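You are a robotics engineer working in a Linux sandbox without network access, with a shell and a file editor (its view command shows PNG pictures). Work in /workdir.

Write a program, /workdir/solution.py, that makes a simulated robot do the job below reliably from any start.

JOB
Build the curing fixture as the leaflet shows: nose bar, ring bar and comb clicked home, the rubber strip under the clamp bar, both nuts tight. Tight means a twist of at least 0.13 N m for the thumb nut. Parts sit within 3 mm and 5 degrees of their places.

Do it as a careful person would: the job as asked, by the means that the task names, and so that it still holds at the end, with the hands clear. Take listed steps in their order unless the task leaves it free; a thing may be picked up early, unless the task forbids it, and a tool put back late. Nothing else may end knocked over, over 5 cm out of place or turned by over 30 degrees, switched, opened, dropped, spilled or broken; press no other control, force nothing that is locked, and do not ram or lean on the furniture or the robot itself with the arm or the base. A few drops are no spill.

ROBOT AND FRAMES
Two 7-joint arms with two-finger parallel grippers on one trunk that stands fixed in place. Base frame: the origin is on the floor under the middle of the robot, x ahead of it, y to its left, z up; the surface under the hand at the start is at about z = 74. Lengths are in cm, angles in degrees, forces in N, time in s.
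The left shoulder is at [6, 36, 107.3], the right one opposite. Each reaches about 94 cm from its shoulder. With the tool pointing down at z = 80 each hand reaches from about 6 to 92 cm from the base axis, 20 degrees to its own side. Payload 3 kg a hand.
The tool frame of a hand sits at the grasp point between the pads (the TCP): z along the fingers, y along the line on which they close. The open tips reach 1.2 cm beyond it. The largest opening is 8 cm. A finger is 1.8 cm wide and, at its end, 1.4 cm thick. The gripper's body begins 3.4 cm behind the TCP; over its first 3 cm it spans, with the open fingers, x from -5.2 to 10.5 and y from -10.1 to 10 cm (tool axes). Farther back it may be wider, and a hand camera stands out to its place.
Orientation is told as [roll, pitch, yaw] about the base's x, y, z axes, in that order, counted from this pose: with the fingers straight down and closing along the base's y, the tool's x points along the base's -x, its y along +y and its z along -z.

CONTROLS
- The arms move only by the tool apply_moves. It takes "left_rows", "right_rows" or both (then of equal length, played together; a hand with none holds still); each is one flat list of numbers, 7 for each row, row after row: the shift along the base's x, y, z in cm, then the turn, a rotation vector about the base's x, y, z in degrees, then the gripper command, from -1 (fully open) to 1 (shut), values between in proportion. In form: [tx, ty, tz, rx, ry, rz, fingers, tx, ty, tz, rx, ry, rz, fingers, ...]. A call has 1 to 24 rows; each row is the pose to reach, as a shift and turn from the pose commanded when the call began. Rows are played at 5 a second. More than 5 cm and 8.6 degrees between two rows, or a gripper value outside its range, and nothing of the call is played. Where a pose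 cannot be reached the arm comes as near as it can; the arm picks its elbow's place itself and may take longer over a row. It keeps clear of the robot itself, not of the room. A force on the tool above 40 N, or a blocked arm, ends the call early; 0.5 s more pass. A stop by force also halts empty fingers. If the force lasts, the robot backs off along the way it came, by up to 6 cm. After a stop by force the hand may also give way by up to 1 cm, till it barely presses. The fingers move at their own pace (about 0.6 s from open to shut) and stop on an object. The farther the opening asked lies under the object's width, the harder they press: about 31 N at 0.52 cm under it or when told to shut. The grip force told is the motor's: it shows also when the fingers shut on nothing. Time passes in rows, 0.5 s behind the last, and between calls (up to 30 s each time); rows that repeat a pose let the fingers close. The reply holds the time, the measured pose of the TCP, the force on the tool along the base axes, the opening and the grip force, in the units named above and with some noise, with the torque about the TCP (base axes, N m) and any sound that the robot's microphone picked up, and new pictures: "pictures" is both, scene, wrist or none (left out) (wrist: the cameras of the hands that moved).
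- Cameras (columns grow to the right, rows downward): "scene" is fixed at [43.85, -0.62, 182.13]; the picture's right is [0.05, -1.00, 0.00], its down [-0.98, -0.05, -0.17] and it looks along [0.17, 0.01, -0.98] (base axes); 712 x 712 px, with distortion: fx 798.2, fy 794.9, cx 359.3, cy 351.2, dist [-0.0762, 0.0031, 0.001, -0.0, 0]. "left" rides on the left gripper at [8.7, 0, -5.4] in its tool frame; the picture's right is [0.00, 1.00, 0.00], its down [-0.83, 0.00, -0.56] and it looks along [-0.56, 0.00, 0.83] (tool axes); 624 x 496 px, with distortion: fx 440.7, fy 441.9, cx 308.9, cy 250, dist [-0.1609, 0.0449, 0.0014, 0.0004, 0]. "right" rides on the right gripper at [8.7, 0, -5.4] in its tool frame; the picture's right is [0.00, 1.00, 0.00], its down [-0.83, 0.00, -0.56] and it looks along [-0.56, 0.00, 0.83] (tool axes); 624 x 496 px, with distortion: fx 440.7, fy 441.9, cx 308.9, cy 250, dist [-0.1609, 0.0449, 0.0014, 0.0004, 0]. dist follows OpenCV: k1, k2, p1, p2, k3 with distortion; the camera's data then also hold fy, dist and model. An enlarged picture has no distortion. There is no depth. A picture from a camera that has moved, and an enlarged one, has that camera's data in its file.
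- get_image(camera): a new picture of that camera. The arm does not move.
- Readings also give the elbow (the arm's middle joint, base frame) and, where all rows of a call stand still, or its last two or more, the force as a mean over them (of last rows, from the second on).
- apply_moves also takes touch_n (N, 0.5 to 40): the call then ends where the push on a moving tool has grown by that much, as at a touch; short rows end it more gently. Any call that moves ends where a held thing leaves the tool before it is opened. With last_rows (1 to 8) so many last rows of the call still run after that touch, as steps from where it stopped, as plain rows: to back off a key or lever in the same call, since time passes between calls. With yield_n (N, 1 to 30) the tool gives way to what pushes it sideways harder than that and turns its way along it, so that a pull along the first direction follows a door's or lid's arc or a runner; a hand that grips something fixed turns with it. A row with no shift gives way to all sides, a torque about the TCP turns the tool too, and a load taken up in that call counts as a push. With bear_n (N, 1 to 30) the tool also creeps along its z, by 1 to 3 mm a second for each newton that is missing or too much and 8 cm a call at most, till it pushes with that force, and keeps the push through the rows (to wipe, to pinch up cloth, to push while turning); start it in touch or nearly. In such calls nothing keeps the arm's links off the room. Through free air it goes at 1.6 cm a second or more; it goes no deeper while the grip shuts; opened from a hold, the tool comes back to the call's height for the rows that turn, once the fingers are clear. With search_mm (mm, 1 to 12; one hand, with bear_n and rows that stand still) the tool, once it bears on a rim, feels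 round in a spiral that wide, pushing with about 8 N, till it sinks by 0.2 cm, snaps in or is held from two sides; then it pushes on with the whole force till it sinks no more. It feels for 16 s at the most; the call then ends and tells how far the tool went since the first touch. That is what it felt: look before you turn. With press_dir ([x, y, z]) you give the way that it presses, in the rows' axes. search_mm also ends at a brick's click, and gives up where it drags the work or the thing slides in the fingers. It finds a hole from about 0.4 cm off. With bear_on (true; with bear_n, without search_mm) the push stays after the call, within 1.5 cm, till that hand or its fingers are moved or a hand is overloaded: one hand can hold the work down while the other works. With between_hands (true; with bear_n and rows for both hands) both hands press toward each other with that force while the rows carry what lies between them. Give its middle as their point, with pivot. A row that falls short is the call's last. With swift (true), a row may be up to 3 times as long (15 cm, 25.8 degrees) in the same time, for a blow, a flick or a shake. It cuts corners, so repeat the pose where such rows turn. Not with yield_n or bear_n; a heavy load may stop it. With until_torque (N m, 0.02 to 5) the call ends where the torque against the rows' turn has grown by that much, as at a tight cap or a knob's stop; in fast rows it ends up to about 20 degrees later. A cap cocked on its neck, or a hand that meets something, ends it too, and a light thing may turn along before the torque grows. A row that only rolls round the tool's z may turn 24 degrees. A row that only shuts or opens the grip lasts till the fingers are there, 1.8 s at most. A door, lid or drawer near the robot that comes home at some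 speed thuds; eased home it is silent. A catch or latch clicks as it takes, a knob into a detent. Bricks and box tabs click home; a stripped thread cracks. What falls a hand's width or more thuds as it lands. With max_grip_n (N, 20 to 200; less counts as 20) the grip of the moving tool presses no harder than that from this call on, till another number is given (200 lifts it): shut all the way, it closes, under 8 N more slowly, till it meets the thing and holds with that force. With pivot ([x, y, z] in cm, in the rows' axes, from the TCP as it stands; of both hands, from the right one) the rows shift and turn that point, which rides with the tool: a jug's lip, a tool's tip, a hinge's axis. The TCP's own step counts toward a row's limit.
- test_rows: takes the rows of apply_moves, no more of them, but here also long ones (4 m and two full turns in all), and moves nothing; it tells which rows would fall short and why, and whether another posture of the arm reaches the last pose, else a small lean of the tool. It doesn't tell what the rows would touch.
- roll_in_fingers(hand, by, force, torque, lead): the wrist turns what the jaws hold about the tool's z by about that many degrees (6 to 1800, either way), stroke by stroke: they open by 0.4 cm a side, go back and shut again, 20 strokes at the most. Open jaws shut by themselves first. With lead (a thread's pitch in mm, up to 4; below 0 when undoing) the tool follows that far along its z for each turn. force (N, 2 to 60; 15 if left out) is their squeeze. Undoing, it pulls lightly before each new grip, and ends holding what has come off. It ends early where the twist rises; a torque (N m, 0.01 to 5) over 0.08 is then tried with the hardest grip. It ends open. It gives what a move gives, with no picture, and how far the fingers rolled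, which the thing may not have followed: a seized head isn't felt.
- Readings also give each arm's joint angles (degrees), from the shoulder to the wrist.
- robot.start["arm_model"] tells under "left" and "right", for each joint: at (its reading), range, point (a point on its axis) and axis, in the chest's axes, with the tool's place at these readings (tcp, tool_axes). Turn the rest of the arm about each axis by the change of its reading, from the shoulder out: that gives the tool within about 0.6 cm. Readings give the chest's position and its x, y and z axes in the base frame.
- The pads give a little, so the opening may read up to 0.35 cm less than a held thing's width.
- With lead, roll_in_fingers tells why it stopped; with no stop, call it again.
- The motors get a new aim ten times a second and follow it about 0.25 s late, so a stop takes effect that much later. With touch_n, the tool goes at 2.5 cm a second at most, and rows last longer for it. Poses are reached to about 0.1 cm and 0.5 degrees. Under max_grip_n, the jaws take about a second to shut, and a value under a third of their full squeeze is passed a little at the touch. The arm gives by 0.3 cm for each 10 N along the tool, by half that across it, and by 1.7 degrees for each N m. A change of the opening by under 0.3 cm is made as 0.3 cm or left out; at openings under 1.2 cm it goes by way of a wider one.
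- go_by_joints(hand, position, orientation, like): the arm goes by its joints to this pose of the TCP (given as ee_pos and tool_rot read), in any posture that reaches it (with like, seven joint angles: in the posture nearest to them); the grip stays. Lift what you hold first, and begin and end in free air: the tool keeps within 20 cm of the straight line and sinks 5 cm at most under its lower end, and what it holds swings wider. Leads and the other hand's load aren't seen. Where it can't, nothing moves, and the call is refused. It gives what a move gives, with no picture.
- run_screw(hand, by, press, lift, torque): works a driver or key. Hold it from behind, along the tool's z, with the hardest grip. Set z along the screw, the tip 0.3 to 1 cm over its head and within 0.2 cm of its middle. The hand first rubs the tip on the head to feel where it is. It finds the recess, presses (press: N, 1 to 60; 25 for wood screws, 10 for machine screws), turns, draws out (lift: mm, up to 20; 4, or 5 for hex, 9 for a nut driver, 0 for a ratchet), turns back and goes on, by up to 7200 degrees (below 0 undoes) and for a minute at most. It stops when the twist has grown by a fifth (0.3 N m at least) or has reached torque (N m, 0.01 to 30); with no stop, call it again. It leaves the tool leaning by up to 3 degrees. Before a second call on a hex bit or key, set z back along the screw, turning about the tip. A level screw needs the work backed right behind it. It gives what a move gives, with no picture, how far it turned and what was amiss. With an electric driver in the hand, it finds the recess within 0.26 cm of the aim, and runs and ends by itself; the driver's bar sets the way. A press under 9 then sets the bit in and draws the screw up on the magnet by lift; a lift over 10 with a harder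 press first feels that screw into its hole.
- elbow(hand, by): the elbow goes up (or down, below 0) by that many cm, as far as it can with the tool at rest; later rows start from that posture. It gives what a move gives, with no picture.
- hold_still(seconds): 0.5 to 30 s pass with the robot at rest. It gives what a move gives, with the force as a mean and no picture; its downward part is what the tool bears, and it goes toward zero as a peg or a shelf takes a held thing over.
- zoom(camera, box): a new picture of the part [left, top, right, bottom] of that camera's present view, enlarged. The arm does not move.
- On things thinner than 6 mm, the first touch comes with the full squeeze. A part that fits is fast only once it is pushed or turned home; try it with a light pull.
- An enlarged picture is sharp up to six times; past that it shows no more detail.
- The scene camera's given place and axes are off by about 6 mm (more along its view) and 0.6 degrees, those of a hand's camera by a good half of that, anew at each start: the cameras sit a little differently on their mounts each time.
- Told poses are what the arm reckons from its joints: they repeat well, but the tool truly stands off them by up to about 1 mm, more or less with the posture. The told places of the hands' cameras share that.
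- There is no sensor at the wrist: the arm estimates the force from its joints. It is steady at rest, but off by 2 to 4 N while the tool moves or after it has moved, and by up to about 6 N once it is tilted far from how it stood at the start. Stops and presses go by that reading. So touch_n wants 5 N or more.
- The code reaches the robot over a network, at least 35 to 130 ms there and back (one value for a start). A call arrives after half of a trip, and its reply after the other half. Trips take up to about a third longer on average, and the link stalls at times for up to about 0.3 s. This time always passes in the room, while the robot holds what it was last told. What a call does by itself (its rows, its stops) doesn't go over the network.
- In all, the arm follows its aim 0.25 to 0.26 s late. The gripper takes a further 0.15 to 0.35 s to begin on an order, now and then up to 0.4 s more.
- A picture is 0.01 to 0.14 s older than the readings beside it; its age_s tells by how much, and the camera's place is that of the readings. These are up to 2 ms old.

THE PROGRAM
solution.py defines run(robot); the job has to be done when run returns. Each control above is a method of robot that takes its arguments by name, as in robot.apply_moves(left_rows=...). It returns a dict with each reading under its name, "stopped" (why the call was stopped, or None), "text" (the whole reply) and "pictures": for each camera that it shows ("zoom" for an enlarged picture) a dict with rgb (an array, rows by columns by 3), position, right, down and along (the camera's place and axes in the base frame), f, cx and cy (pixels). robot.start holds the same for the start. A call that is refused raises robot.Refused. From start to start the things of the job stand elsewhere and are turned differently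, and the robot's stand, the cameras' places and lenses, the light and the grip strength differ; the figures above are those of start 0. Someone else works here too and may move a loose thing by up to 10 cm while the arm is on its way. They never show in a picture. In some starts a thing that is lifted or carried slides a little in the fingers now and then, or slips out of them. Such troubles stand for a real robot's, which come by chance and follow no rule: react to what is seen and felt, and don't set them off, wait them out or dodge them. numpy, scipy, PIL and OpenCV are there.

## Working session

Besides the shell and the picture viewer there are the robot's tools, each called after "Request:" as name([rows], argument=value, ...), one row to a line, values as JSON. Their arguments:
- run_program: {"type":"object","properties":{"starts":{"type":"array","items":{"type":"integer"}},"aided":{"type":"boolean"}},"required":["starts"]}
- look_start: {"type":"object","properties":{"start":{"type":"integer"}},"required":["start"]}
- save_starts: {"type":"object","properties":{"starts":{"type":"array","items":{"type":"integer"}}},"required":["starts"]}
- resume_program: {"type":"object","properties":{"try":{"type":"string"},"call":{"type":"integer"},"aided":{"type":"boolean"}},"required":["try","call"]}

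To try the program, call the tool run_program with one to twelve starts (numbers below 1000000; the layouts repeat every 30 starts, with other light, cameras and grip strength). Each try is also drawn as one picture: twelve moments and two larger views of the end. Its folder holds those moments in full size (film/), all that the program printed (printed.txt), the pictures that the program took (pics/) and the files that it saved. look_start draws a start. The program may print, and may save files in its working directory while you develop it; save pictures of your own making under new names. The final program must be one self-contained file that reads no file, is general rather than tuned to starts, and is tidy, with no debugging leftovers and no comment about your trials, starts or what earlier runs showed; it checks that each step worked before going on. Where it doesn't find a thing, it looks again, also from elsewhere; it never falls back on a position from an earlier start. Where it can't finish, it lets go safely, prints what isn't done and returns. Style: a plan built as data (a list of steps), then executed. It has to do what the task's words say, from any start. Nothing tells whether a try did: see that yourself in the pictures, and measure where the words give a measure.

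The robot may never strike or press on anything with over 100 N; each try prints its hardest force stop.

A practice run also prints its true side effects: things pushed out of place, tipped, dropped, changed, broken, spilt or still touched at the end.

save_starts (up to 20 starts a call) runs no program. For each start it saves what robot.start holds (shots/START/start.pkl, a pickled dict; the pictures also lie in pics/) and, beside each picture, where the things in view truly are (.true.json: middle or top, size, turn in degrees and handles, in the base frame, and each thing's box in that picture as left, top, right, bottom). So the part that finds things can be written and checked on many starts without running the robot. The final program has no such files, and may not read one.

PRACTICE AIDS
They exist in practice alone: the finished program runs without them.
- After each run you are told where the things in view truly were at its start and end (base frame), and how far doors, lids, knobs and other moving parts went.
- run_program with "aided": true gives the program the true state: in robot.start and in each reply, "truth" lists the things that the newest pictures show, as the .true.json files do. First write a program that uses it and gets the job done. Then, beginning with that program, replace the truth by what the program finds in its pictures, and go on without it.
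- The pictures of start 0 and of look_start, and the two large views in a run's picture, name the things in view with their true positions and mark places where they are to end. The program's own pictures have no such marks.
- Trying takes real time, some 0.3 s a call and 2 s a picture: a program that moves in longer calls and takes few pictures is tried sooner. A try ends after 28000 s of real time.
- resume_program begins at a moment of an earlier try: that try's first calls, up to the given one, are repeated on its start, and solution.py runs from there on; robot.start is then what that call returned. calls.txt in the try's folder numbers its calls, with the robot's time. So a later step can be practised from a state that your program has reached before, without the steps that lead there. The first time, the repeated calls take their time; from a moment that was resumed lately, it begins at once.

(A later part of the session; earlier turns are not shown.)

```bash
cd /workdir; cat src/c_vision.py; 
```

```text
# ---------------------------------------------------------------- pictures and edge fitting


class View:
    """A picture with its camera; `mount` corrects the told place of the camera."""

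    def __init__(self, picture, mount, fingers=()):
        self.fingers = list(fingers)    # solids that stand in the view
        self.rgb = np.asarray(picture["rgb"])
        self.told = shift(*picture["position"])
        axes = np.array([picture["right"], picture["down"], picture["along"]], float).T
        self.told[:3, :3] = Rotation.from_matrix(axes).as_matrix()
        self.pose = self.told @ mount
        self.focal = np.array([picture["f"], picture.get("fy", picture["f"])], float)
        self.centre = np.array([picture["cx"], picture["cy"]], float)
        self.dist = np.array(picture.get("dist", np.zeros(5)), float)
        self.size = np.array(self.rgb.shape[1::-1])
        self._smooth = {}

    def pixels(self, local):
        """Pixels of points given in the camera's frame."""
        depth = np.maximum(local[..., 2], 1e-3)
        x, y = local[..., 0] / depth, local[..., 1] / depth
        if self.dist.any():
            k1, k2, p1, p2, k3 = self.dist
            r2 = np.minimum(x * x + y * y, 1.5)
            gain = 1 + r2 * (k1 + r2 * (k2 + r2 * k3))
            x, y = (x * gain + 2 * p1 * x * y + p2 * (r2 + 2 * x * x),
                    y * gain + p1 * (r2 + 2 * y * y) + 2 * p2 * x * y)
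        return np.stack([x, y], -1) * self.focal + self.centre

    def project(self, points):
        return self.pixels(carry(inverse(self.pose), points))

    def inside(self, pixels, margin=0):
        return np.all((pixels >= margin) & (pixels <= self.size - 1 - margin), axis=-1)

    def smooth(self, blur):
        """Log brightness and two colour ratios: a shadow changes little but the first."""
        blur = round(max(blur, 0.8) * 4) / 4
        if blur not in self._smooth:
            r, g, b = np.moveaxis(np.log(cv2.GaussianBlur(self.rgb.astype(np.float32), (0, 0), blur) + 30), -1, 0)
            self._smooth[blur] = np.dstack([(r + g + b) / 3, 2.5 * (r - g), 1.2 * (b - (r + g) / 2)])
        return self._smooth[blur]

    def colours(self):
        """Log of red over green, of blue over green and of brightness."""
        r, g, b = np.moveaxis(np.log(cv2.GaussianBlur(self.rgb.astype(np.float32), (0, 0), 1.2) + 12), -1, 0)
        return np.dstack([r - g, b - g, (r + g + b) / 3])

    def depths(self, solids):
        """For each pixel of an enlarged picture, the depth at which it meets the first of the solids."""
        pixels = np.indices(self.size).T.reshape(-1, 2)
        ways = np.c_[(pixels - self.centre) / self.focal, np.ones(len(pixels))] @ self.pose[:3, :3].T
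        return np.minimum(first_hits(self.pose[:3, 3], ways, solids), 1000).reshape(self.size[::-1]).astype(np.float32)


def sample(image, pixels):
    flat = pixels.reshape(-1, 2).astype(np.float32)
    count = len(flat)
    flat = np.vstack([flat, np.zeros((-count % 1024, 2), np.float32)]).reshape(-1, 1024, 2)
    values = cv2.remap(image, flat, None, cv2.INTER_LINEAR, borderMode=cv2.BORDER_REPLICATE)
    return values.reshape(-1, *image.shape[2:])[:count].reshape(*pixels.shape[:-1], *image.shape[2:])


def first_hits(starts, ways, solids):
    """After how many lengths each way from its start meets the first of the solids, each (pose, half size)."""
    starts, ways = np.atleast_2d(starts, ways)
    hits = np.full(max(len(starts), len(ways)) if len(ways) else 0, np.inf)
    for pose, half in solids:
        start, way = carry(inverse(pose), starts).T, pose[:3, :3].T @ ways.T
        way[np.abs(way) < 1e-9] = 1e-9
        a, b = (-half[:, None] - start) / way, (half[:, None] - start) / way
        near, far = np.minimum(a, b).max(0), np.maximum(a, b).min(0)
        hits = np.where((near < far) & (far > 0), np.minimum(hits, near), hits)
    return hits


def hidden(eye, points, solids):
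    return first_hits(eye, points - eye, solids) < 1


def visible_edges(view, shape, pose, blockers=()):
    """Edge points that the view should show, with their tangents, in the shape's frame."""
    eye = carry(inverse(pose), view.pose[:3, 3])
    points = shape.points + shape.radii[:, None] * unit(np.cross(shape.tangents, eye - shape.points))
    keep = view.inside(view.project(carry(pose, points)), 4) & (carry(inverse(view.pose) @ pose, points)[:, 2] > 1)
    keep &= np.abs(np.sum(unit(points - eye) * shape.tangents, 1)) < 0.96
    keep &= ~hidden(eye, points, shape.placed_solids(np.eye(4), -0.03))
    keep &= ~hidden(view.pose[:3, 3], carry(pose, points), view.fingers + list(blockers))
    return points[keep], shape.tangents[keep]


def edge_normals(view, local, local_tangents):
    pixels = view.pixels(local)
    along = unit(view.pixels(local + 0.01 * local_tangents) - pixels)
    return pixels, np.stack([-along[..., 1], along[..., 0]], -1)


@dataclass
class Matches:
    """Edge points of a shape and the picture's edges that were found beside them."""
    view: View
    points: np.ndarray
    normals: np.ndarray
    targets: np.ndarray
    found: np.ndarray
    scale: np.ndarray       # pixels a cm

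    def misses(self, pose, camera=None):
        """How far, in cm, each point lies from its edge."""
        local = carry(inverse(self.view.pose if camera is None else camera) @ pose, self.points)
        return (np.sum(self.view.pixels(local) * self.normals, 1) - self.targets) / self.scale


def match_edges(view, shape, pose, reach, blockers=()):
    """Looks across each visible edge point, up to `reach` cm, for the picture's edge."""
    points, tangents = visible_edges(view, shape, pose, blockers)
    if not len(points):
        return None
    to_camera = inverse(view.pose) @ pose
    local = carry(to_camera, points)
    pixels, normals = edge_normals(view, local, tangents @ to_camera[:3, :3].T)
    scale = view.focal[0] / local[:, 2]
    blur = max(1.0, 0.015 * np.median(scale))
    span = np.maximum(reach * scale, 2.0)
    steps = np.arange(-np.ceil(span.max()) - 2, np.ceil(span.max()) + 3)
    along = normals[:, ::-1] * [1, -1]
    lines = pixels[:, None] + steps[:, None] * normals[:, None]
    profile = sum(sample(view.smooth(blur), lines + k * blur * along[:, None]) for k in (-2, -1, 0, 1, 2)) / 5
    slope = np.linalg.norm(profile[:, 2:] - profile[:, :-2], axis=2) * blur
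    left, mid, right = slope[:, :-2], slope[:, 1:-1], slope[:, 2:]
    offset = steps[2:-2] + 0.5 * (left - right) / np.minimum(left - 2 * mid + right, -1e-9)
    peak = (mid >= left) & (mid > right) & (mid > 0.045) & (np.abs(steps[2:-2]) <= span[:, None])
    worth = np.where(peak, np.sqrt(mid) * np.exp(-np.minimum((offset / span[:, None]) ** 2, 9)), 0)
    best = worth.argmax(1)
    rows = np.arange(len(points))
    found = worth[rows, best] > 0
    targets = np.sum(pixels * normals, 1) + np.where(found, offset[rows, best], 0)
    return Matches(view, points, normals, targets, found, scale)


def adjust(match, misses, spread, start=None, reaches=(0.25, 0.15, 0.08, 0.05)):
    """Robust least squares over parameters whose prior spread is given (0 keeps one fixed).

    match(x, reach) gives a list of Matches; misses(x, matches) their misses in cm.
    """
    spread = np.asarray(spread, float)
    free = np.flatnonzero(spread)
    x = np.zeros(len(spread)) if start is None else np.array(start, float)
    for reach in reaches:
        matches = match(x, reach)
        found = np.concatenate([m.found for m in matches] + [np.zeros(0, bool)])
        if found.sum() < 8:
            break
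        for _ in range(4):
            miss = misses(x, matches)
            slopes = np.stack([(misses(x + 1e-3 * np.eye(len(x))[i], matches) - miss) / 1e-3 for i in free], 1)
            weight = found / (1 + (miss / (0.3 * reach)) ** 2) ** 2 / 0.04 ** 2
            normal = slopes.T @ (slopes * weight[:, None]) + np.diag(spread[free] ** -2.0)
            x[free] -= np.linalg.solve(normal, slopes.T @ (weight * miss) + x[free] / spread[free] ** 2)
    return x


def fit_pose(views, shape, pose, spread, blockers=(), reaches=(0.25, 0.15, 0.08, 0.05)):
    """Moves the shape, about its own axes, onto the edges in the views."""
    def match(x, reach):
        return [m for v in views if (m := match_edges(v, shape, pose @ nudge(x), reach, blockers))]

    def misses(x, matches):
        moved = pose @ nudge(x)
        return np.concatenate([m.misses(moved) for m in matches])

    return pose @ nudge(adjust(match, misses, spread, reaches=reaches))


def support(views, shape, pose, blockers=(), within=0.045):
    """The share of the visible edge points that lie on an edge of the pictures."""
    hits = [m.found & (np.abs(m.misses(pose)) < np.maximum(within, 1.4 / m.scale))
            for v in views if (m := match_edges(v, shape, pose, within, blockers))]
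    hits = np.concatenate(hits + [np.zeros(0, bool)])
    return hits.sum() / max(len(hits), 20)


def contrasts(view, shape, pose, nudges, grain, blockers=()):
    """For each nudged pose, how much contrast its edges meet within about `grain` cm."""
    points, tangents = visible_edges(view, shape, pose, blockers)
    if len(points) < 8:
        return np.zeros(len(nudges))
    every = max(1, len(points) // 160)
    points, tangents = points[::every], tangents[::every]
    to_camera = inverse(view.pose) @ pose
    blur = max(1.0, 0.6 * grain * view.focal[0] / np.median(carry(to_camera, points)[:, 2]))
    image = view.smooth(blur)
    scores = []
    for batch in np.array_split(nudges, 1 + len(nudges) // 1000):
        axes = to_camera[:3, :3] @ Rotation.from_rotvec(batch[:, 3:], degrees=True).as_matrix()
        local = points @ axes.transpose(0, 2, 1) + carry(to_camera, batch[:, :3])[:, None]
        pixels, normals = edge_normals(view, local, tangents @ axes.transpose(0, 2, 1))
        step = np.linalg.norm(sample(image, pixels + blur * normals) - sample(image, pixels - blur * normals), axis=2)
        scores.append(np.mean(step / (step + 0.2) * view.inside(pixels), 1))
    return np.concatenate(scores)


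def search_pose(views, shape, pose, nudges, grain, blockers=()):
    """Of the nudged poses, the one whose edges meet the most contrast."""
    scores = sum(contrasts(view, shape, pose, nudges, grain, blockers) for view in views)
    return pose @ nudge(nudges[scores.argmax()]) if scores.any() else pose


def grid(x=(0, 1), y=(0, 1), z=(0, 1), roll=(0, 1), pitch=(0, 1), yaw=(0, 1)):
    """All nudges within each (range, step)."""
    axes = [np.arange(-round(span / step), round(span / step) + 1) * step for span, step in (x, y, z, roll, pitch, yaw)]
    return np.array(list(itertools.product(*axes)), float)
```

```bash
cd /workdir; cat src/d_bench.py; 
```

```text
# ---------------------------------------------------------------- the bench, as a map

CELL = 0.2
MAP_CORNER = np.array([22.0, -66.0])
MAP_SIZE = (420, 660)
GROUND = np.dstack([MAP_CORNER + CELL * np.moveaxis(np.indices(MAP_SIZE), 0, -1), np.full(MAP_SIZE, BENCH + 0.4)])
LEAFLET_SLOPE, LEAFLET_HEIGHT = 2.75, 28.0  # it is a tent that leans away from the robot
CLUTTER_HEIGHT = 6.5                        # taken for all other things that are no part of the job
HANDICAPS = {(COMB, 180): 0.15, (NUT, 180): 0.05,           # their few edges fit much else
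             (NUT, 0): 0.15, (NUT, TIPPED): 0.15, (NUT, 90): 0.15}


def cells(points):
    """Row and column of the map under each point."""
    index = np.rint((np.asarray(points)[..., :2] - MAP_CORNER) / CELL).astype(int)
    return tuple(np.moveaxis(np.clip(index, 0, np.subtract(MAP_SIZE, 1)), -1, 0))


def distance_to(mask):
    return CELL * cv2.distanceTransform((~mask).astype(np.uint8), cv2.DIST_L2, cv2.DIST_MASK_PRECISE)


def grown(mask, radius):
    return distance_to(mask) <= radius + CELL / 4


def thicker_than(mask, width):
    return grown(~grown(~mask, width / 2), width / 2)


def widened(heights, margin):
    size = 2 * round(margin / CELL) + 1
    return cv2.dilate(heights.astype(np.float32), cv2.getStructuringElement(cv2.MORPH_ELLIPSE, (size, size)))


def footprint(pose, half):
    mask = np.zeros(MAP_SIZE, np.uint8)
    outline = cv2.convexHull(np.int32(np.c_[cells(corners(pose, half))[::-1]]))
    return cv2.fillConvexPoly(mask, outline, 1).astype(bool)


def solids_of(things):
    return [(pose, half) for thing in things for _, pose, half in thing.pieces()]


def stacked(heights, things, margin=0.45):
    """The heights with these things on them, each with a margin round it."""
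    heights = heights.copy()
    for pose, half in solids_of(things):
        mask = footprint(pose, half + [margin, margin, 0])
        heights[mask] = np.maximum(heights[mask], corners(pose, half)[:, 2].max())
    return heights


def patches(mask):
    labels, count = ndimage.label(mask)
    return (labels == k for k in range(1, count + 1))


def along_top(view, size, pose):
    """The pixels along the middle of a part's upper face."""
    half = min(2.0, 0.4 * size[0])
    along = np.arange(-half, half, 0.02)
    return view.project(carry(pose, np.c_[along, 0 * along, 0 * along + size[2] / 2]))


def shows_stripes(view, size, pose):
    """Whether the brightness ripples along a bar's upper face."""
    brightness = sample(view.smooth(1), along_top(view, size, pose))[:, 0]
    return np.median(np.abs(brightness - ndimage.uniform_filter1d(brightness, 25))) > 0.02


def shows_colour(view, kind, pose, bench_tint):
    """Whether a part's upper face has about its colour; by their edges alone, strip and clamp bar are alike."""
    tint = np.median(sample(view.colours(), along_top(view, kind.size, pose)), 0)[:2] - bench_tint
    return np.linalg.norm(tint - kind.colour[:2]) < 0.5


def fit_plate(view, plate, span):
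    """The plate's pose in a view whose camera may be a centimetre off its told place."""
    shape, pose = plate.shape, plate.pose
    pose = search_pose([view], shape, pose, grid(x=(span, 0.3), y=(span, 0.3), z=(1.2, 0.6), yaw=(6, 3)), 0.3)
    pose = search_pose([view], shape, pose, grid(x=(0.6, 0.12), y=(0.6, 0.12), z=(0.75, 0.25), yaw=(2, 1)), 0.12)
    return fit_pose([view], shape, pose, [1, 1, 1, 0.5, 0.5, 3])


def fit_resting(view, thing, span, blockers=()):
    """Where a thing that rests on the bench lies, within `span` of its pose, and how well the view bears that out."""
    shape, swing = thing.shape, 0 if thing.round else 8 if thing.on_edge else 2
    rocking = 3 if thing.roll == TIPPED else 0.2

    def starts():
        nudges = grid(x=(span, 0.15), y=(span, 0.15), yaw=(3 * swing, swing or 1))
        rough = search_pose([view], shape, thing.pose, nudges, 0.12, blockers)
        yield rough
        if thing.kind is PLATE:
            yield fit_plate(view, thing, span)
        elif thing.kind is not NUT:     # teeth and stripes let a fit catch beside the true place
            yield from (rough @ shift(along) for along in (0.25, -0.25, 0.5, -0.5))

    score, pose = -1.0, None
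    for start in starts():
        fit = fit_pose([view], shape, start, [1, 1, 0.3, rocking, 0.2, 1.5 * swing], blockers)
        score, pose = max((score, pose), (support([view], shape, fit, blockers), fit), key=lambda pair: pair[0])
        if score > (0.75 if thing.kind is PLATE else 0.92):
            break
    score -= HANDICAPS.get((thing.kind, thing.roll), 0)
    if thing.kind is COMB and shows_stripes(view, thing.size, pose) != (thing.roll == 0):
        score -= 0.3
    sight = (pose - view.pose)[:3, 3]
    rested = shift(*sight * (thing.resting_height - pose[2, 3]) / sight[2]) @ pose
    return level(rested, thing.resting_height), score


def refit(views, thing):
    """Corrects the pose of a thing on the bench from those of the views that show it."""
    if thing.kind is PLATE:
        thing.pose = fit_pose(views, thing.shape, thing.pose, [0.2, 0.2, 0, 0, 0, 1], reaches=(0.25, 0.15, 0.08))
    elif not thing.fallen:
        pose, score = max((fit_resting(view, thing, 0.9) for view in views), key=lambda fit: fit[1])
        if score > 0.7:
            thing.pose = pose


def fit_mount(views, seen, plate):
    """The plate's pose and the camera's correction that make all views agree; `seen` is the plate in each."""
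    shape = plate.shape

    def placed(x):
        return plate.pose @ shift(x[0], x[1]) @ turn(z=x[2])

    def disagreement(x):
        return np.concatenate([offset(placed(x), view.told @ nudge(x[3:]) @ pose) * [1, 1, 0.5, 0.1, 0.1, 0.3]
                               for view, pose in zip(views, seen)] + [0.03 * x[3:]])

    def match(x, reach):
        for view in views:
            view.pose = view.told @ nudge(x[3:])
        return [m for view in views if (m := match_edges(view, shape, placed(x), reach))]

    def misses(x, matches):
        return np.concatenate([m.misses(placed(x), m.view.told @ nudge(x[3:])) for m in matches])

    rough = least_squares(disagreement, np.zeros(9))
    if np.abs(rough.fun).max() > 0.4:
        raise Trouble("the views of the plate do not agree")
    x = adjust(match, misses, [5, 5, 5, 0.6, 0.6, 0.6, 0.4, 0.4, 0.4], rough.x, (0.15, 0.08, 0.05))
    return placed(x), nudge(x[3:])


def guesses(view, points, tint, kinds, mounted):
    """The things whose size and tint, counted from grey, would make this patch of the map."""
    middle, sides, angle = cv2.minAreaRect(points.astype(np.float32))
    angle += 90 * (sides[1] > sides[0])
    eye = view.pose[:3, 3]
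    for thing in (thing for kind in kinds for thing in postures(kind, turn(z=angle))):
        scale = (eye[2] - thing.resting_height) / (eye[2] - GROUND[0, 0, 2])
        excess = np.sort(sides) * scale - np.sort(thing.size[:2])
        own = np.subtract(thing.kind.colour, GREY)[:2]
        strength = np.clip(tint @ own / max(own @ own, 1e-6), 0.1, 1.6)
        off_colour = 0 if thing.kind is PLATE else np.linalg.norm(tint - strength * own)
        if excess.min() > -0.8 and excess.max() < 1.0 + 0.6 * thing.size[2] and off_colour < 0.22:
            pose = shift(*eye[:2] + (middle - eye[:2]) * scale) @ thing.pose
            yield replace(thing, pose=pose, score=-off_colour / 2, mounted=mounted if thing.kind is PLATE else [])


def identify(view, candidates):
    """The candidate that an enlarged view bears out best, if any is."""
    for thing in candidates:
        thing.pose, score = fit_resting(view, thing, 1.2 if thing.kind is PLATE else 0.75)
        thing.score += score
    return max((thing for thing in candidates if thing.score > 0.5), key=lambda thing: thing.score, default=None)


def colour_votes(view, kind, known, points, ground):
    """For each point, from -1 to 1: whether the view shows the kind's colour there; 0 behind known things.

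    `ground` is points of the bare bench, whose colour the others are counted from.
    """
    colours, pixels = view.colours(), view.project(ground)
    colours -= np.median(sample(colours, pixels[view.inside(pixels)]), 0)
    distances = {colour: np.linalg.norm((colours - colour) * (1, 1, 0.2), axis=2)
                 for colour in {(0, 0, 0), *(each.colour for each in KINDS)}}
    own = distances.pop(kind.colour)
    votes = np.clip((np.min(list(distances.values()), 0) - own) / 0.06, -1, 1).astype(np.float32)
    depths = view.depths(solids_of(known) + [(pose, half + 0.4) for pose, half in view.fingers])
    alike = view.depths([(pose, half + 0.1) for thing in known
                         for colour, pose, half in thing.pieces() if colour == kind.colour])
    votes[(votes > 0) & (alike < depths)] = 0
    local = carry(inverse(view.pose), points)
    pixels = view.pixels(local)
    return sample(votes, pixels) * (view.inside(pixels) & (local[..., 2] < sample(depths, pixels) + 0.1))


def fit_votes(kind, votes, corner, heights):
    """The pose in which a part, lying on what is under it, best fills the cubes that were voted for, and how well."""
    half = np.divide(kind.size, 2) - 0.05
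    points = box_points(-half, half, 0.4 if kind is NUT else 0.6)
    if kind is NUT:
        points[:, :2] *= half[0] / np.maximum(np.linalg.norm(points[:, :2], axis=1, keepdims=True), half[0])

    def scores(poses):
        axes = Rotation.from_euler("xyz", poses[:, 3:], degrees=True).as_matrix()
        placed = points @ axes.transpose(0, 2, 1) + poses[:, None, :3]
        index = np.clip(np.rint((placed - corner) / CELL).astype(int), 0, np.subtract(votes.shape, 1))
        hover = np.min(placed[..., 2] - heights[cells(placed)], 1)
        return votes[tuple(np.moveaxis(index, -1, 0))].mean(1) - 0.25 * np.maximum(0, hover - 0.1)

    random, count = np.random.default_rng(0), 15000
    seeds = np.argsort(ndimage.uniform_filter(votes, 4), axis=None)[-3000:]
    middles = corner + CELL * np.c_[np.unravel_index(random.choice(seeds, count), votes.shape)]
    tilt = 0 if kind is NUT else 1
    angles = random.uniform(-90, 90, count), random.normal(0, 15 * tilt, count), random.uniform(0, 180, count)
    poses = np.column_stack([middles, *angles])
    for spread in np.geomspace(1, 0.08, 14):
        best = poses[np.argsort(scores(poses))[-60:]]
        steps = random.normal(0, spread * np.array([0.5, 0.5, 0.3, 25, 5 * tilt, 6 if tilt else 25]), (3000, 6))
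        poses = np.vstack([best, np.repeat(best, 50, 0) + steps])
    x, y, z, roll, pitch, yaw = best[-1]
    return shift(x, y, z) @ turn(z=yaw) @ turn(y=pitch) @ turn(x=roll), scores(best[-1:])[0]


def fit_fallen(views, kind, rough, blockers):
    """The pose near a rough one, rolled any way, whose edges the views bear out best, and how well they do."""
    if kind is NUT:
        turns = [turn(z=yaw) @ turn(x=tilt)
                 for tilt in range(0, 181, 30) for yaw in range(0, 360, 30 if tilt % 180 else 360)]
        nudges, spread = grid(x=(0.9, 0.3), y=(0.9, 0.3), z=(0.9, 0.3)), [0.3, 0.3, 0.3, 12, 12, 12]
    else:
        turns = [turn(x=roll) for roll in np.arange(0, 360 if kind is COMB else 180, 22.5)]
        nudges, spread = grid(x=(0.4, 0.2), y=(0.6, 0.15), z=(0.6, 0.15)), [0.3, 0.3, 0.3, 12, 3, 3]
    starts = [search_pose(views, kind.shape, rough @ each, nudges, 0.15, blockers) for each in turns]
    fits = [fit_pose(views, kind.shape, start, spread, blockers) for start in starts]
    return max(((fit, support(views, kind.shape, fit, blockers)) for fit in fits), key=lambda pair: pair[1])


class Bench:
    """Where the top was seen bare, and which things of the job lie on it."""

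    def __init__(self):
        self.seen = np.zeros(MAP_SIZE, bool)
        self.bare = np.zeros(MAP_SIZE, bool)
        self.own_tint = {}      # of the top, by camera
        self.plate = None
        self.mounted = []       # the seats that have their parts
        self.parts = []         # the loose ones

    def study(self, view, camera, enlarge):
        """Takes in a wide view; enlarge(points) gives a closer picture of what is not known yet."""
        pixels = view.project(GROUND)
        seen = view.inside(pixels, 3)
        seen[seen] = ~hidden(view.pose[:3, 3], GROUND[seen], [(pose, half + 0.8) for pose, half in view.fingers])
        tint = sample(view.colours(), pixels)[..., :2]
        if camera not in self.own_tint:
            self.own_tint[camera] = np.median(tint[seen & (np.abs(GROUND[..., 0] - 54) < 18)], 0)
        tint -= self.own_tint[camera]
        covered = ndimage.binary_fill_holes(seen & (np.linalg.norm(tint, axis=2) > 0.09))
        self.seen |= seen
        self.bare |= seen & ~covered
        gone = seen & ~grown(covered, 0.8)
        self.parts = [part for part in self.parts if not gone[cells(part.pose[:3, 3])]]

        large = thicker_than(covered, 4.4)
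        small = thicker_than(covered & ~grown(large, 0.2), 0.6)
        rim = grown(~seen, 0.4)
        for mask, kinds in ((large, KINDS[:1]), (small, KINDS[1:])):
            for patch in patches(mask):
                if patch.sum() < 30 or (patch & rim).any() or (mask is small and self.plate_hides(view, GROUND[patch])):
                    continue
                colour = np.median(tint[patch], 0) - GREY[:2]
                candidates = list(guesses(view, GROUND[patch][:, :2], colour, kinds, self.mounted))
                if candidates and not any(map(self.knows, candidates)):
                    thing = identify(enlarge(corners(candidates[0].pose, candidates[0].size / 2 + 2)), candidates)
                    if thing:
                        self.note(thing)

    def plate_hides(self, view, points):
        """Whether what the view shows at these points is a piece of the plate or of what is built onto it."""
        solids = solids_of(plate for plate in self.of_kind(PLATE) if plate.sure)
        return hidden(view.pose[:3, 3], points, [(pose, half + 0.3) for pose, half in solids]).mean() > 0.5

    def trace(self, views, kind, x, y):
        """Takes in enlarged views from several sides, to find a part that lies on or against other things."""
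        corner = np.array([x - 13, y - 13, BENCH - 2 * CELL])
        cubes = corner + CELL * np.moveaxis(np.indices((131, 131, 45)), 0, -1)
        known = [thing for thing in self.things() if thing.sure]
        for thing in known:
            refit(views, thing)
        ground = cubes[:, :, 2][self.bare[cells(cubes[:, :, 2])]]
        foreign = thicker_than(~self.bare, 4.0)
        votes = np.zeros(cubes.shape[:3])
        for view in views:
            eye, vote = view.pose[:3, 3], colour_votes(view, kind, known, cubes, ground)
            behind = eye + (cubes - eye) * (eye[2] - BENCH) / (eye[2] - cubes[..., 2:])
            votes += np.where(grown(foreign, 1.0)[cells(behind)], np.minimum(vote, 0), vote) / len(views)
        votes[foreign[cells(cubes[:, :, 2])]] = -1
        votes[[0, -1]] = votes[:, [0, -1]] = votes[..., [0, 1, -1]] = -1
        rough, share = fit_votes(kind, votes, corner, stacked(np.full(MAP_SIZE, BENCH), known, 0))
        exact, score = fit_fallen(views, kind, rough, solids_of(known))
        if share > 0.05 and score > 0.65:
            self.note(fallen(kind, exact, score))
        elif share > 0.2:
            self.note(fallen(kind, rough, share))

    def knows(self, thing):
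        return any(known.kind is thing.kind and known.sure and apart(known.pose, thing.pose) < 1.2
                   and (thing.kind is NUT or abs(wrap(heading(known.pose) - heading(thing.pose), 180)) < 8)
                   for known in self.things())

    def note(self, thing):
        if thing.kind is PLATE:
            self.plate = thing
        else:
            self.parts = [part for part in self.parts if apart(part.pose, thing.pose) > 1.5] + [thing]
            for surplus in sorted(self.of_kind(thing.kind), key=lambda part: part.sure)[:-thing.kind.count]:
                self.parts.remove(surplus)
        if thing.sure and not thing.fallen:
            self.bare |= footprint(thing.pose, thing.size / 2 + (2.5 if thing.kind is PLATE else 1.2))

    def remove(self, thing):
        if thing is self.plate:
            self.plate = None
        else:
            self.parts.remove(thing)

    def things(self):
        return self.parts + ([self.plate] if self.plate else [])

    def others(self, thing):
        return [each for each in self.things() if each is not thing]

    def of_kind(self, kind):
        return [thing for thing in self.things() if thing.kind is kind]

    def fallen_parts(self):
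        return [part for part in self.parts if part.fallen and part.sure]

    def right_end(self):
        """The least y at which the top was seen bare; a wall may stand there."""
        return GROUND[0, self.bare.sum(0) > 60, 1].min()

    def surroundings(self):
        """How high all that is no part of the job stands over each cell, with a margin round it."""
        past_edge = np.maximum.accumulate(self.bare, axis=0) | (GROUND[..., 0] > 48)
        other = thicker_than(self.seen & ~self.bare, 1.0) & past_edge & (GROUND[..., 0] > 40)
        large = thicker_than(other, 7.5) & (GROUND[..., 0] > 68)
        large = ndimage.binary_propagation(large, mask=other & grown(large, 6.0))
        depth = CELL * np.cumsum(np.maximum.accumulate(large, axis=0), axis=0)
        height = np.where(depth > 0, np.minimum(LEAFLET_SLOPE * depth, LEAFLET_HEIGHT), CLUTTER_HEIGHT * other)
        return BENCH + widened(height, 1.4)

    def heights(self):
        return stacked(self.surroundings(), self.things())

    def unsafe(self):
        """The cells that are not known to be bench top."""
        return thicker_than(~self.bare, 1.0)

    def room(self, things):
        """How far each cell lies from these things and all else but bare bench, and how far from what is tall."""
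        heights = stacked(self.surroundings(), things)
        return distance_to(self.unsafe() | (heights > BENCH + 0.1)), distance_to(heights > BENCH + CLUTTER_HEIGHT + 0.5)
```

```bash
cd /workdir; cat src/e_arms.py src/f_place.py
```

```text
# ---------------------------------------------------------------- the arms

HANDS = ("left", "right")
SIDE = {"left": 1, "right": -1}
TIPS = 1.2              # the finger tips reach this far beyond the TCP
HALF_FINGER = 0.9       # half a finger's width
UPPER_ARM, FOREARM = 32.7, 39.3
WRIST = (0, 0, -20.7)   # where the last joint's axis meets the wrist, in the tool's frame
CAMERA = shift(8.7, 0, -5.4) @ turn(y=-34.25) @ turn(z=90)
HAND_POINTS = np.vstack([box_points((-2.5, -10.2, -10.8), (2.5, 10.2, -3.4), 1.0),
                         box_points((-5.2, -3.0, -8.0), (-2.5, 3.0, -4.4), 1.0),
                         box_points((2.5, -2.8, -8.2), (11.0, 2.8, -4.8), 1.0),
                         box_points((-6.0, -6.0, -33.0), (6.0, 6.0, -11.0), 3.0)])


def other(hand):
    return "left" if hand == "right" else "right"


def shoulder(hand):
    return np.array([6.0, 36.0 * SIDE[hand], 107.3])


def bearing(hand, point):
    """Direction from the shoulder to the point, seen from above."""
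    x, y = (np.asarray(point)[:2] - shoulder(hand)[:2])
    return np.degrees(np.arctan2(y, x))


def easy_yaw(hand, point):
    """The tool's yaw there with the last joint in the middle of its range."""
    return bearing(hand, point) - 45 * SIDE[hand]


def swivel(hand, tool):
    """How far the last joint stands from the middle of its range."""
    _, _, z, w = Rotation.from_matrix((tool @ DOWN)[:3, :3]).as_quat()
    return wrap(np.degrees(2 * np.arctan2(z, w)) - easy_yaw(hand, tool[:3, 3]))


def wrist(hand, tool):
    """The way from the shoulder to the wrist."""
    way = carry(tool, WRIST) - shoulder(hand)
    return way - 8.8 * unit(way - (way @ tool[:3, 2]) * tool[:3, 2])


def stretch(hand, tool):
    return np.linalg.norm(wrist(hand, tool))


def wrist_bend(hand, tool):
    """By how much the tool points more steeply down than the forearm, with the elbow up."""
    way, span = wrist(hand, tool), stretch(hand, tool)
    cosine = np.clip((FOREARM ** 2 + span ** 2 - UPPER_ARM ** 2) / (2 * FOREARM * span), -1, 1)
    forearm = 78 + np.degrees(np.arcsin(way[2] / span) - np.arccos(cosine))
    return forearm - np.degrees(np.arctan2(unit(way[:2]) @ tool[:2, 2], -tool[2, 2]))


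def comfortable(hand, tool):
    return stretch(hand, tool) < 70.3 and abs(swivel(hand, tool)) < 140 and wrist_bend(hand, tool) > -8


def leaning(lean):
    """The tool leaning toward its camera's side by this angle, with the tips' lowest edge at height 0."""
    return shift(z=HALF_FINGER * abs(np.sin(np.radians(lean)))) @ turn(y=-lean) @ DOWN @ shift(z=-TIPS)


def viewpoint(point, yaw, pitch, distance):
    """The tool's pose with its camera aimed at the point."""
    camera = turn(z=yaw) @ turn(y=pitch) @ DOWN @ CAMERA
    camera[:3, 3] = np.array(point) - distance * camera[:3, 2]
    return camera @ inverse(CAMERA)


def between(a, b, step, angle):
    """Poses from a (left out) to b, no farther apart than `step` cm and `angle` degrees."""
    distance, swing = difference(a, b)
    count = max(1, int(np.ceil(max(distance / step, swing / angle))))
    vector = rotation_vector(inverse(a) @ b)
    return [shift(*(b - a)[:3, 3] * k / count) @ a @ turn(*vector * k / count) for k in range(1, count + 1)]


def sweep(hand, a, b):
    """Poses from a to b that turn the way round that the wrist can go."""
    yaws = [easy_yaw(hand, pose[:3, 3]) + swivel(hand, pose) for pose in (a, b)]
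    tilts = [turn(z=-yaw) @ shift(*-pose[:3, 3]) @ pose for yaw, pose in zip(yaws, (a, b))]
    tilt = rotation_vector(inverse(tilts[0]) @ tilts[1])
    count = int(max(difference(a, b)[0] / 3.2, np.hypot(yaws[1] - yaws[0], np.linalg.norm(tilt)) / 6.5)) + 1
    return [shift(*(a + t * (b - a))[:3, 3]) @ turn(z=yaws[0] + t * (yaws[1] - yaws[0])) @ tilts[0] @ turn(*t * tilt)
            for t in np.linspace(0, 1, count + 1)]


def finger_solids(tool, opening):
    solids = []
    for s in (-1, 1):
        solids.append((tool @ shift(0, s * (opening / 2 + 0.68), 0.25), np.array([0.95, 0.7, 0.95])))
        solids.append((tool @ shift(0, s * (opening / 2 + 1.4), -2.0), np.array([1.15, 1.15, 1.4])))
    return solids


def outline(opening, load=None):
    """Points all over a hand and its load, in the tool's frame."""
    solids = finger_solids(np.eye(4), opening)
    if load:
        solids.append((load.pose @ turn(x=load.roll), np.divide(load.kind.size, 2)))
    return np.vstack([HAND_POINTS] + [carry(pose, box_points(-half, half, 0.45)) for pose, half in solids])


def headroom(heights, points, tool):
    """How far the tool could sink before one of its points meets something."""
    placed = carry(tool, points)
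    return np.min(placed[:, 2] - heights[cells(placed)])


class Arms:
    """The robot's controls, in terms of poses."""

    def __init__(self, robot):
        self.robot = robot
        self.reading = robot.start
        self.aim = {hand: self.pose(hand) for hand in HANDS}
        self.asked = dict.fromkeys(HANDS, 8.0)          # opening of the fingers
        self.mount = dict.fromkeys(HANDS, np.eye(4))    # correction of the told camera place
        self.load = dict.fromkeys(HANDS)                # a Thing, with its pose in the tool's frame
        self.dropped = []                               # Things, with the poses that they were last held at
        self.latched = 0                                # clicks heard, less catches heard to let go

    def pose(self, hand):
        pose = shift(*self.reading[f"{hand}_ee_pos"])
        pose[:3, :3] = Rotation.from_euler("xyz", self.reading[f"{hand}_tool_rot"], degrees=True).as_matrix()
        return pose @ DOWN

    def opening(self, hand):
        return self.reading[f"{hand}_width"]

    def push(self, hand):
        """The upward force on the tool."""
        return self.reading[f"{hand}_force"][2]

    def call(self, control, **arguments):
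        reply = getattr(self.robot, control)(**arguments)
        if "left_ee_pos" in reply:
            self.reading = reply
        heard = str(reply.get("heard"))
        self.latched = max(0, self.latched + heard.count("snap") - heard.count("pop"))
        return reply

    def rows(self, hand, poses):
        start = self.aim[hand]
        fingers = np.clip(1 - self.asked[hand] / 4, -1, 1)
        return {f"{hand}_rows": [float(v) for pose in poses
                                 for v in (*(pose - start)[:3, 3], *rotation_vector(pose @ inverse(start)), fingers)]}

    def reaches(self, hand, poses):
        picks = np.unique(np.linspace(0, len(poses) - 1, 24).round().astype(int))
        return "fall short" not in self.call("test_rows", **self.rows(hand, [poses[k] for k in picks]))["text"]

    def play(self, hand, poses, **options):
        """One call; afterwards the aim is where the arm was sent, or where it stopped."""
        reply = self.call("apply_moves", **self.rows(hand, poses), **options)
        distance, angle = difference(poses[-1], self.pose(hand))
        astray = reply["stopped"] or "bear_n" in options or distance > 0.25 or angle > 1.0
        self.aim[hand] = self.pose(hand) if astray else poses[-1]
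        if self.load[hand] and self.opening(hand) < 0.4:
            self.dropped.append(self.unload(hand))
            raise Trouble(f"the {self.dropped[-1].kind.name} slipped out of the {hand} hand")
        if reply["stopped"] and not options:
            raise Trouble(f"the {hand} arm was stopped: {reply['stopped']}")
        return reply

    def move(self, hand, *targets, step=3.5, **options):
        """Straight from target to target; tells whether one of the options ended it early."""
        poses = [self.aim[hand]]
        for target in targets:
            poses += between(poses[-1], target, step, 7.0)
        return any(self.play(hand, poses[k:k + 24], **options)["stopped"] for k in range(1, len(poses), 24))

    def rise(self, hand, height):
        self.move(hand, shift(z=height) @ self.aim[hand], step=2.0)

    def settle(self, hand, target):
        """Goes to the target and takes out what the arm's friction leaves over."""
        self.move(hand, target, step=1.0)
        for _ in range(2):
            distance, angle = difference(self.pose(hand), target)
            if distance < 0.05 and angle < 0.35:
                return
            self.aim[hand] = self.pose(hand)
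            self.move(hand, target)
        if difference(self.pose(hand), target)[0] > 0.3:
            raise Trouble(f"the {hand} hand does not get to its place")

    def descend(self, hand, target):
        """Goes down to a target where nothing should be in the way."""
        if self.move(hand, target, step=0.5, touch_n=9):
            raise Trouble(f"the {hand} hand met something on its way down")

    def bear_down(self, hand, top, force):
        """Presses with the tool from this pose on, harder by degrees, up to this force or till something snaps in."""
        latched = self.latched
        self.move(hand, shift(z=1.2) @ top, step=0.7)
        self.move(hand, shift(z=-0.015 * force) @ top, step=0.3)
        for _ in range(14):
            if self.latched > latched or self.push(hand) > force:
                break
            self.rise(hand, -0.12)

    def set_fingers(self, hand, opening):
        self.asked[hand] = opening
        self.play(hand, [self.aim[hand]] * 3)

    def grip(self, hand, width, under=0.4):
        self.set_fingers(hand, 0)
        if not max(0.5, width - under) < self.opening(hand) < width + under / 2:
            raise Trouble(f"the {hand} hand shut to {self.opening(hand)} cm on a part of {width:.1f} cm")

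    def unload(self, hand):
        """What was held, with its pose in the base frame."""
        thing, self.load[hand] = self.load[hand], None
        thing.pose = self.pose(hand) @ thing.pose
        return thing

    def release(self, hand, play):
        thing = self.unload(hand)
        self.set_fingers(hand, self.opening(hand) + play)
        return thing

    def spin(self, hand, **arguments):
        """Rolls what lies between the fingers, then lifts the hand and turns the wrist back the way it came."""
        before = self.reading[f"{hand}_joint angles"][6]
        reply = self.call("roll_in_fingers", hand=hand, **arguments)
        self.aim[hand], self.asked[hand] = self.pose(hand), self.opening(hand)
        self.rise(hand, 3)
        wound = SIDE[hand] * (self.reading[f"{hand}_joint angles"][6] - before)
        self.move(hand, *(self.aim[hand] @ turn(z=wound * share) for share in (0.5, 1)))
        return reply

    def lift_elbow(self, hand):
        """Brings an elbow that has drifted to the side back up over the arm."""
        for _ in range(2):
            tool = self.pose(hand)
            across = turn(z=bearing(hand, carry(tool, WRIST)))[:3, 1]
            if tool[2, 2] < -0.7 and abs(across @ (self.reading[f"{hand}_elbow"] - shoulder(hand))) > 6:
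                self.call("elbow", hand=hand, by=20)

    def unwind(self, hand):
        """Takes out the twist that the first and third joint can build up against each other."""
        if abs(self.reading[f"{hand}_joint angles"][0]) > 30:
            self.call("go_by_joints", hand=hand, position=self.reading[f"{hand}_ee_pos"],
                      orientation=self.reading[f"{hand}_tool_rot"], like=[0, 0, 0, 125, 0, 55, 0])
            self.aim[hand] = self.pose(hand)

    def free_hand(self, point):
        """The hand to look at a point with: the nearer one, unless it is full and the other will do."""
        hand = "left" if point[1] > 0 else "right"
        return other(hand) if self.load[hand] and abs(point[1]) < 16 and point[0] < 66 else hand

    def load_solids(self, hand):
        load = self.load[hand]
        return [(self.pose(hand) @ load.pose, load.size / 2 + 0.08)] if load else []

    def look(self, hand, points=None, past_load=False):
        """A picture from the hand's camera, enlarged round the points if there are any."""
        if points is None:
            picture = self.call("get_image", camera=hand)["pictures"][hand]
        else:
            whole = View(self.robot.start["pictures"][hand], self.mount[hand])
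            whole.pose = self.pose(hand) @ CAMERA @ self.mount[hand]
            pixels = np.clip(whole.project(points), 0, whole.size)
            middle = (pixels.min(0) + pixels.max(0)) / 2
            half = np.maximum(np.ptp(pixels, axis=0) / 2, 55)
            box = np.clip([middle - half, middle + half], 0, whole.size).ravel()
            picture = self.call("zoom", camera=hand, box=[int(v) for v in box])["pictures"]["zoom"]
        hiding = finger_solids(self.pose(hand), self.opening(hand)) + (self.load_solids(hand) if past_load else [])
        return View(picture, self.mount[hand], hiding)


# ---------------------------------------------------------------- getting about and looking

PARKED = {hand: shift(58, 37 * SIDE[hand], 104) @ DOWN for hand in HANDS}
WAITING = {hand: shift(50, 34 * SIDE[hand], 86) @ DOWN for hand in HANDS}   # with a load, which may slip
LOOKOUTS = ((50, 22), (78, 30), (78, 8), (50, 0), (50, -24), (78, -34), (78, -10))
MORE_LOOKOUTS = ((64, -14), (66, -36), (52, -36), (48, -12), (48, 12), (52, 38), (66, 38), (64, 14))
CLEARANCE = 1.6         # of a travelling hand over what it passes
GOOD_FIT = 0.5          # share of a shape's edges that a picture has to show


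class Workplace:
    """Moves the hands over the bench and keeps track of what lies on it."""

    def __init__(self, robot):
        self.arms = Arms(robot)
        self.bench = Bench()
        self.calibrated = set()     # hands

    def route(self, hand, goal):
        """Poses from over the hand to over the goal that clear all things; round the leaflet if need be."""
        arms = self.arms
        heights = widened(self.bench.heights(), 1.8)
        points = outline(max(arms.asked[hand], arms.opening(hand)), arms.load[hand])
        ends = [arms.aim[hand], goal]
        drawn_back = [shift(x=min(0, 54 - pose[0, 3])) @ pose for pose in ends]
        routes = []
        for detour, stops in ((0, ends), (3, [ends[0], *drawn_back, ends[1]])):
            poses = [pose for a, b in zip(stops, stops[1:]) for pose in sweep(hand, a, b)]
            floor = max(pose[2, 3] - headroom(heights, points, pose) for pose in poses) + CLEARANCE
            cost = max(floor, min(pose[2, 3] for pose in ends)) + detour
            routes.append((cost, [at_height(pose, max(pose[2, 3], floor)) for pose in poses]))
        return min(routes, key=lambda route: route[0])[1]

    def travel(self, hand, goal, alone=True):
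        arms = self.arms
        if alone:
            self.park(other(hand))
        poses = self.route(hand, goal)
        for stage in (poses[:1], poses, [goal]):
            if len(stage) > 1 or difference(arms.aim[hand], stage[0])[0] > 0.05:
                arms.move(hand, *stage)
        arms.lift_elbow(hand)
        distance, angle = difference(arms.pose(hand), goal)
        if distance > 1.0 or angle > 4:
            raise Trouble(f"the {hand} hand does not get where it was sent")

    def park(self, hand):
        load = self.arms.load[hand]
        spot = (WAITING if load else PARKED)[hand]
        if difference(self.arms.aim[hand], spot)[0] > 1.5:
            self.travel(hand, spot, alone=False)
            if not load:
                self.arms.unwind(hand)

    def look_over(self, x, y):
        """Studies the bench round this point from high up."""
        x, y = np.clip(x, 48, 80), np.clip(y, -36, 38)
        arms, hand = self.arms, self.arms.free_hand((x, y))
        if not arms.load[hand]:
            arms.asked[hand] = 8.0
        self.travel(hand, viewpoint((x, y, BENCH), 0, np.interp(x, (50, 78), (20, 5)), 44))
        self.bench.study(arms.look(hand, past_load=True), hand, lambda points: arms.look(hand, points, past_load=True))

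    def open_posts(self, hand, tools):
        """Those of the tool's poses that the hand gets to at ease and clear of all things."""
        heights, points = widened(self.bench.heights(), 1.8), outline(8.0)
        return [tool for tool in tools if comfortable(hand, tool) and headroom(heights, points, tool) > CLEARANCE]

    def trace(self, kind, x, y):
        """Looks at the things round this point from three sides, for a part that lies on or against others."""
        arms, point = self.arms, np.array([x, y, BENCH + 2])
        self.locate(PLATE)
        posts = {hand: self.open_posts(hand, [viewpoint(point, easy_yaw(hand, point) + swing, 0, 27)
                                              for swing in range(-120, 121, 20)]) for hand in HANDS}
        hand = max(HANDS, key=lambda hand: len(posts[hand]) + SIDE[hand] * y / 10)
        if len(posts[hand]) < 3:
            return
        if hand not in self.calibrated and self.posts_round_plate(hand):
            self.calibrate(hand)
        views, arms.asked[hand] = [], 8.0
        for k in (0, len(posts[hand]) // 2, -1):
            self.travel(hand, posts[hand][k])
            views.append(arms.look(hand, corners(shift(*point), np.array([11, 11, 2]))))
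        self.bench.trace(views, kind, x, y)

    def survey(self):
        for place in LOOKOUTS:
            self.look_over(*place)
        for kind in KINDS:
            self.locate(kind)

    def searches(self, kind):
        """The ways to look for a thing, each (action, arguments): first where it was last, then all over."""
        last = [thing.pose[:2, 3] for thing in self.bench.of_kind(kind) if not thing.sure]
        yield from ((self.look_over, place) for place in last)
        if last and kind is not PLATE:
            yield from ((self.trace, (kind, *place)) for place in last + [self.plate().pose[:2, 3]])
        yield from ((self.look_over, place) for place in MORE_LOOKOUTS + LOOKOUTS)
        if kind is not PLATE:
            yield from ((self.trace, (kind, *thing.pose[:2, 3])) for thing in self.bench.things()[::-1])

    def locate(self, kind):
        """All loose things of this kind."""
        bench, searches = self.bench, self.searches(kind)
        count = kind.count - sum(seat.kind is kind for seat in bench.mounted)
        while len(found := [thing for thing in bench.of_kind(kind) if thing.sure]) < count:
            action, arguments = next(searches, (None, ()))
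            if not action:
                raise Trouble(f"the {kind.name} is nowhere to be seen")
            action(*arguments)
        bench.parts = [part for part in bench.parts if part.sure or part.kind is not kind]
        return found

    def plate(self):
        return self.locate(PLATE)[0]

    def sight(self, view, thing, span, blockers=()):
        """Corrects the pose of a thing on the bench from a close view."""
        pose, thing.score = fit_resting(view, thing, span, blockers)
        thing.sure = thing.score > GOOD_FIT
        if not thing.sure:
            raise Trouble(f"the {thing.kind.name} is not where it was")
        thing.pose = pose

    def sight_plate(self, hand, view):
        """The plate's exact pose in a close view."""
        plate, blockers = self.bench.plate, self.arms.load_solids(hand)
        self.sight(view, plate, 0.75, blockers)
        for seat in plate.mounted:
            blockers += seat.kind.shape.placed_solids(plate.pose @ seat.pose(seat.foot), 0.04)
        exact = fit_pose([view], PLATE.shape, plate.pose, [1, 1, 0.05, 0.1, 0.1, 3], blockers, (0.12, 0.08, 0.05))
        plate.pose = level(exact, plate.resting_height)
        return exact

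    def posts_round_plate(self, hand):
        """Poses of the tool that see the plate from all round, or none where the hand gets to too few."""
        middle, posts = self.plate().pose[:3, 3], []
        for swing, pitch, aside in ((85, 0, 0), (0, 20, 7), (0, 20, -7), (-85, 0, 0)):
            tools = [viewpoint(middle, easy_yaw(hand, middle) + swing * share, pitch, 23) @ shift(y=aside)
                     for share in (1, 0.75, 0.5, 0.25)]
            posts += self.open_posts(hand, tools)[:1]
        return posts if len(posts) >= 3 else []

    def calibrate(self, hand):
        """Finds how the hand's camera truly sits, from views of the plate from all round."""
        arms, plate, posts = self.arms, self.plate(), self.posts_round_plate(hand)
        if not posts:
            raise Trouble(f"the {hand} hand does not get round the plate")
        views, seen = [], []
        for post in posts:
            self.travel(hand, post)
            view = arms.look(hand, corners(plate.pose, plate.size / 2 + 1.5))
            pose = fit_plate(view, plate, 2.1)
            plate.sure = support([view], plate.shape, pose) > GOOD_FIT
            if not plate.sure:
                raise Trouble("the plate is not where it was")
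            views.append(view)
            seen.append(inverse(view.pose) @ pose)
        plate.pose, arms.mount[hand] = fit_mount(views, seen, plate)
        self.calibrated.add(hand)
```

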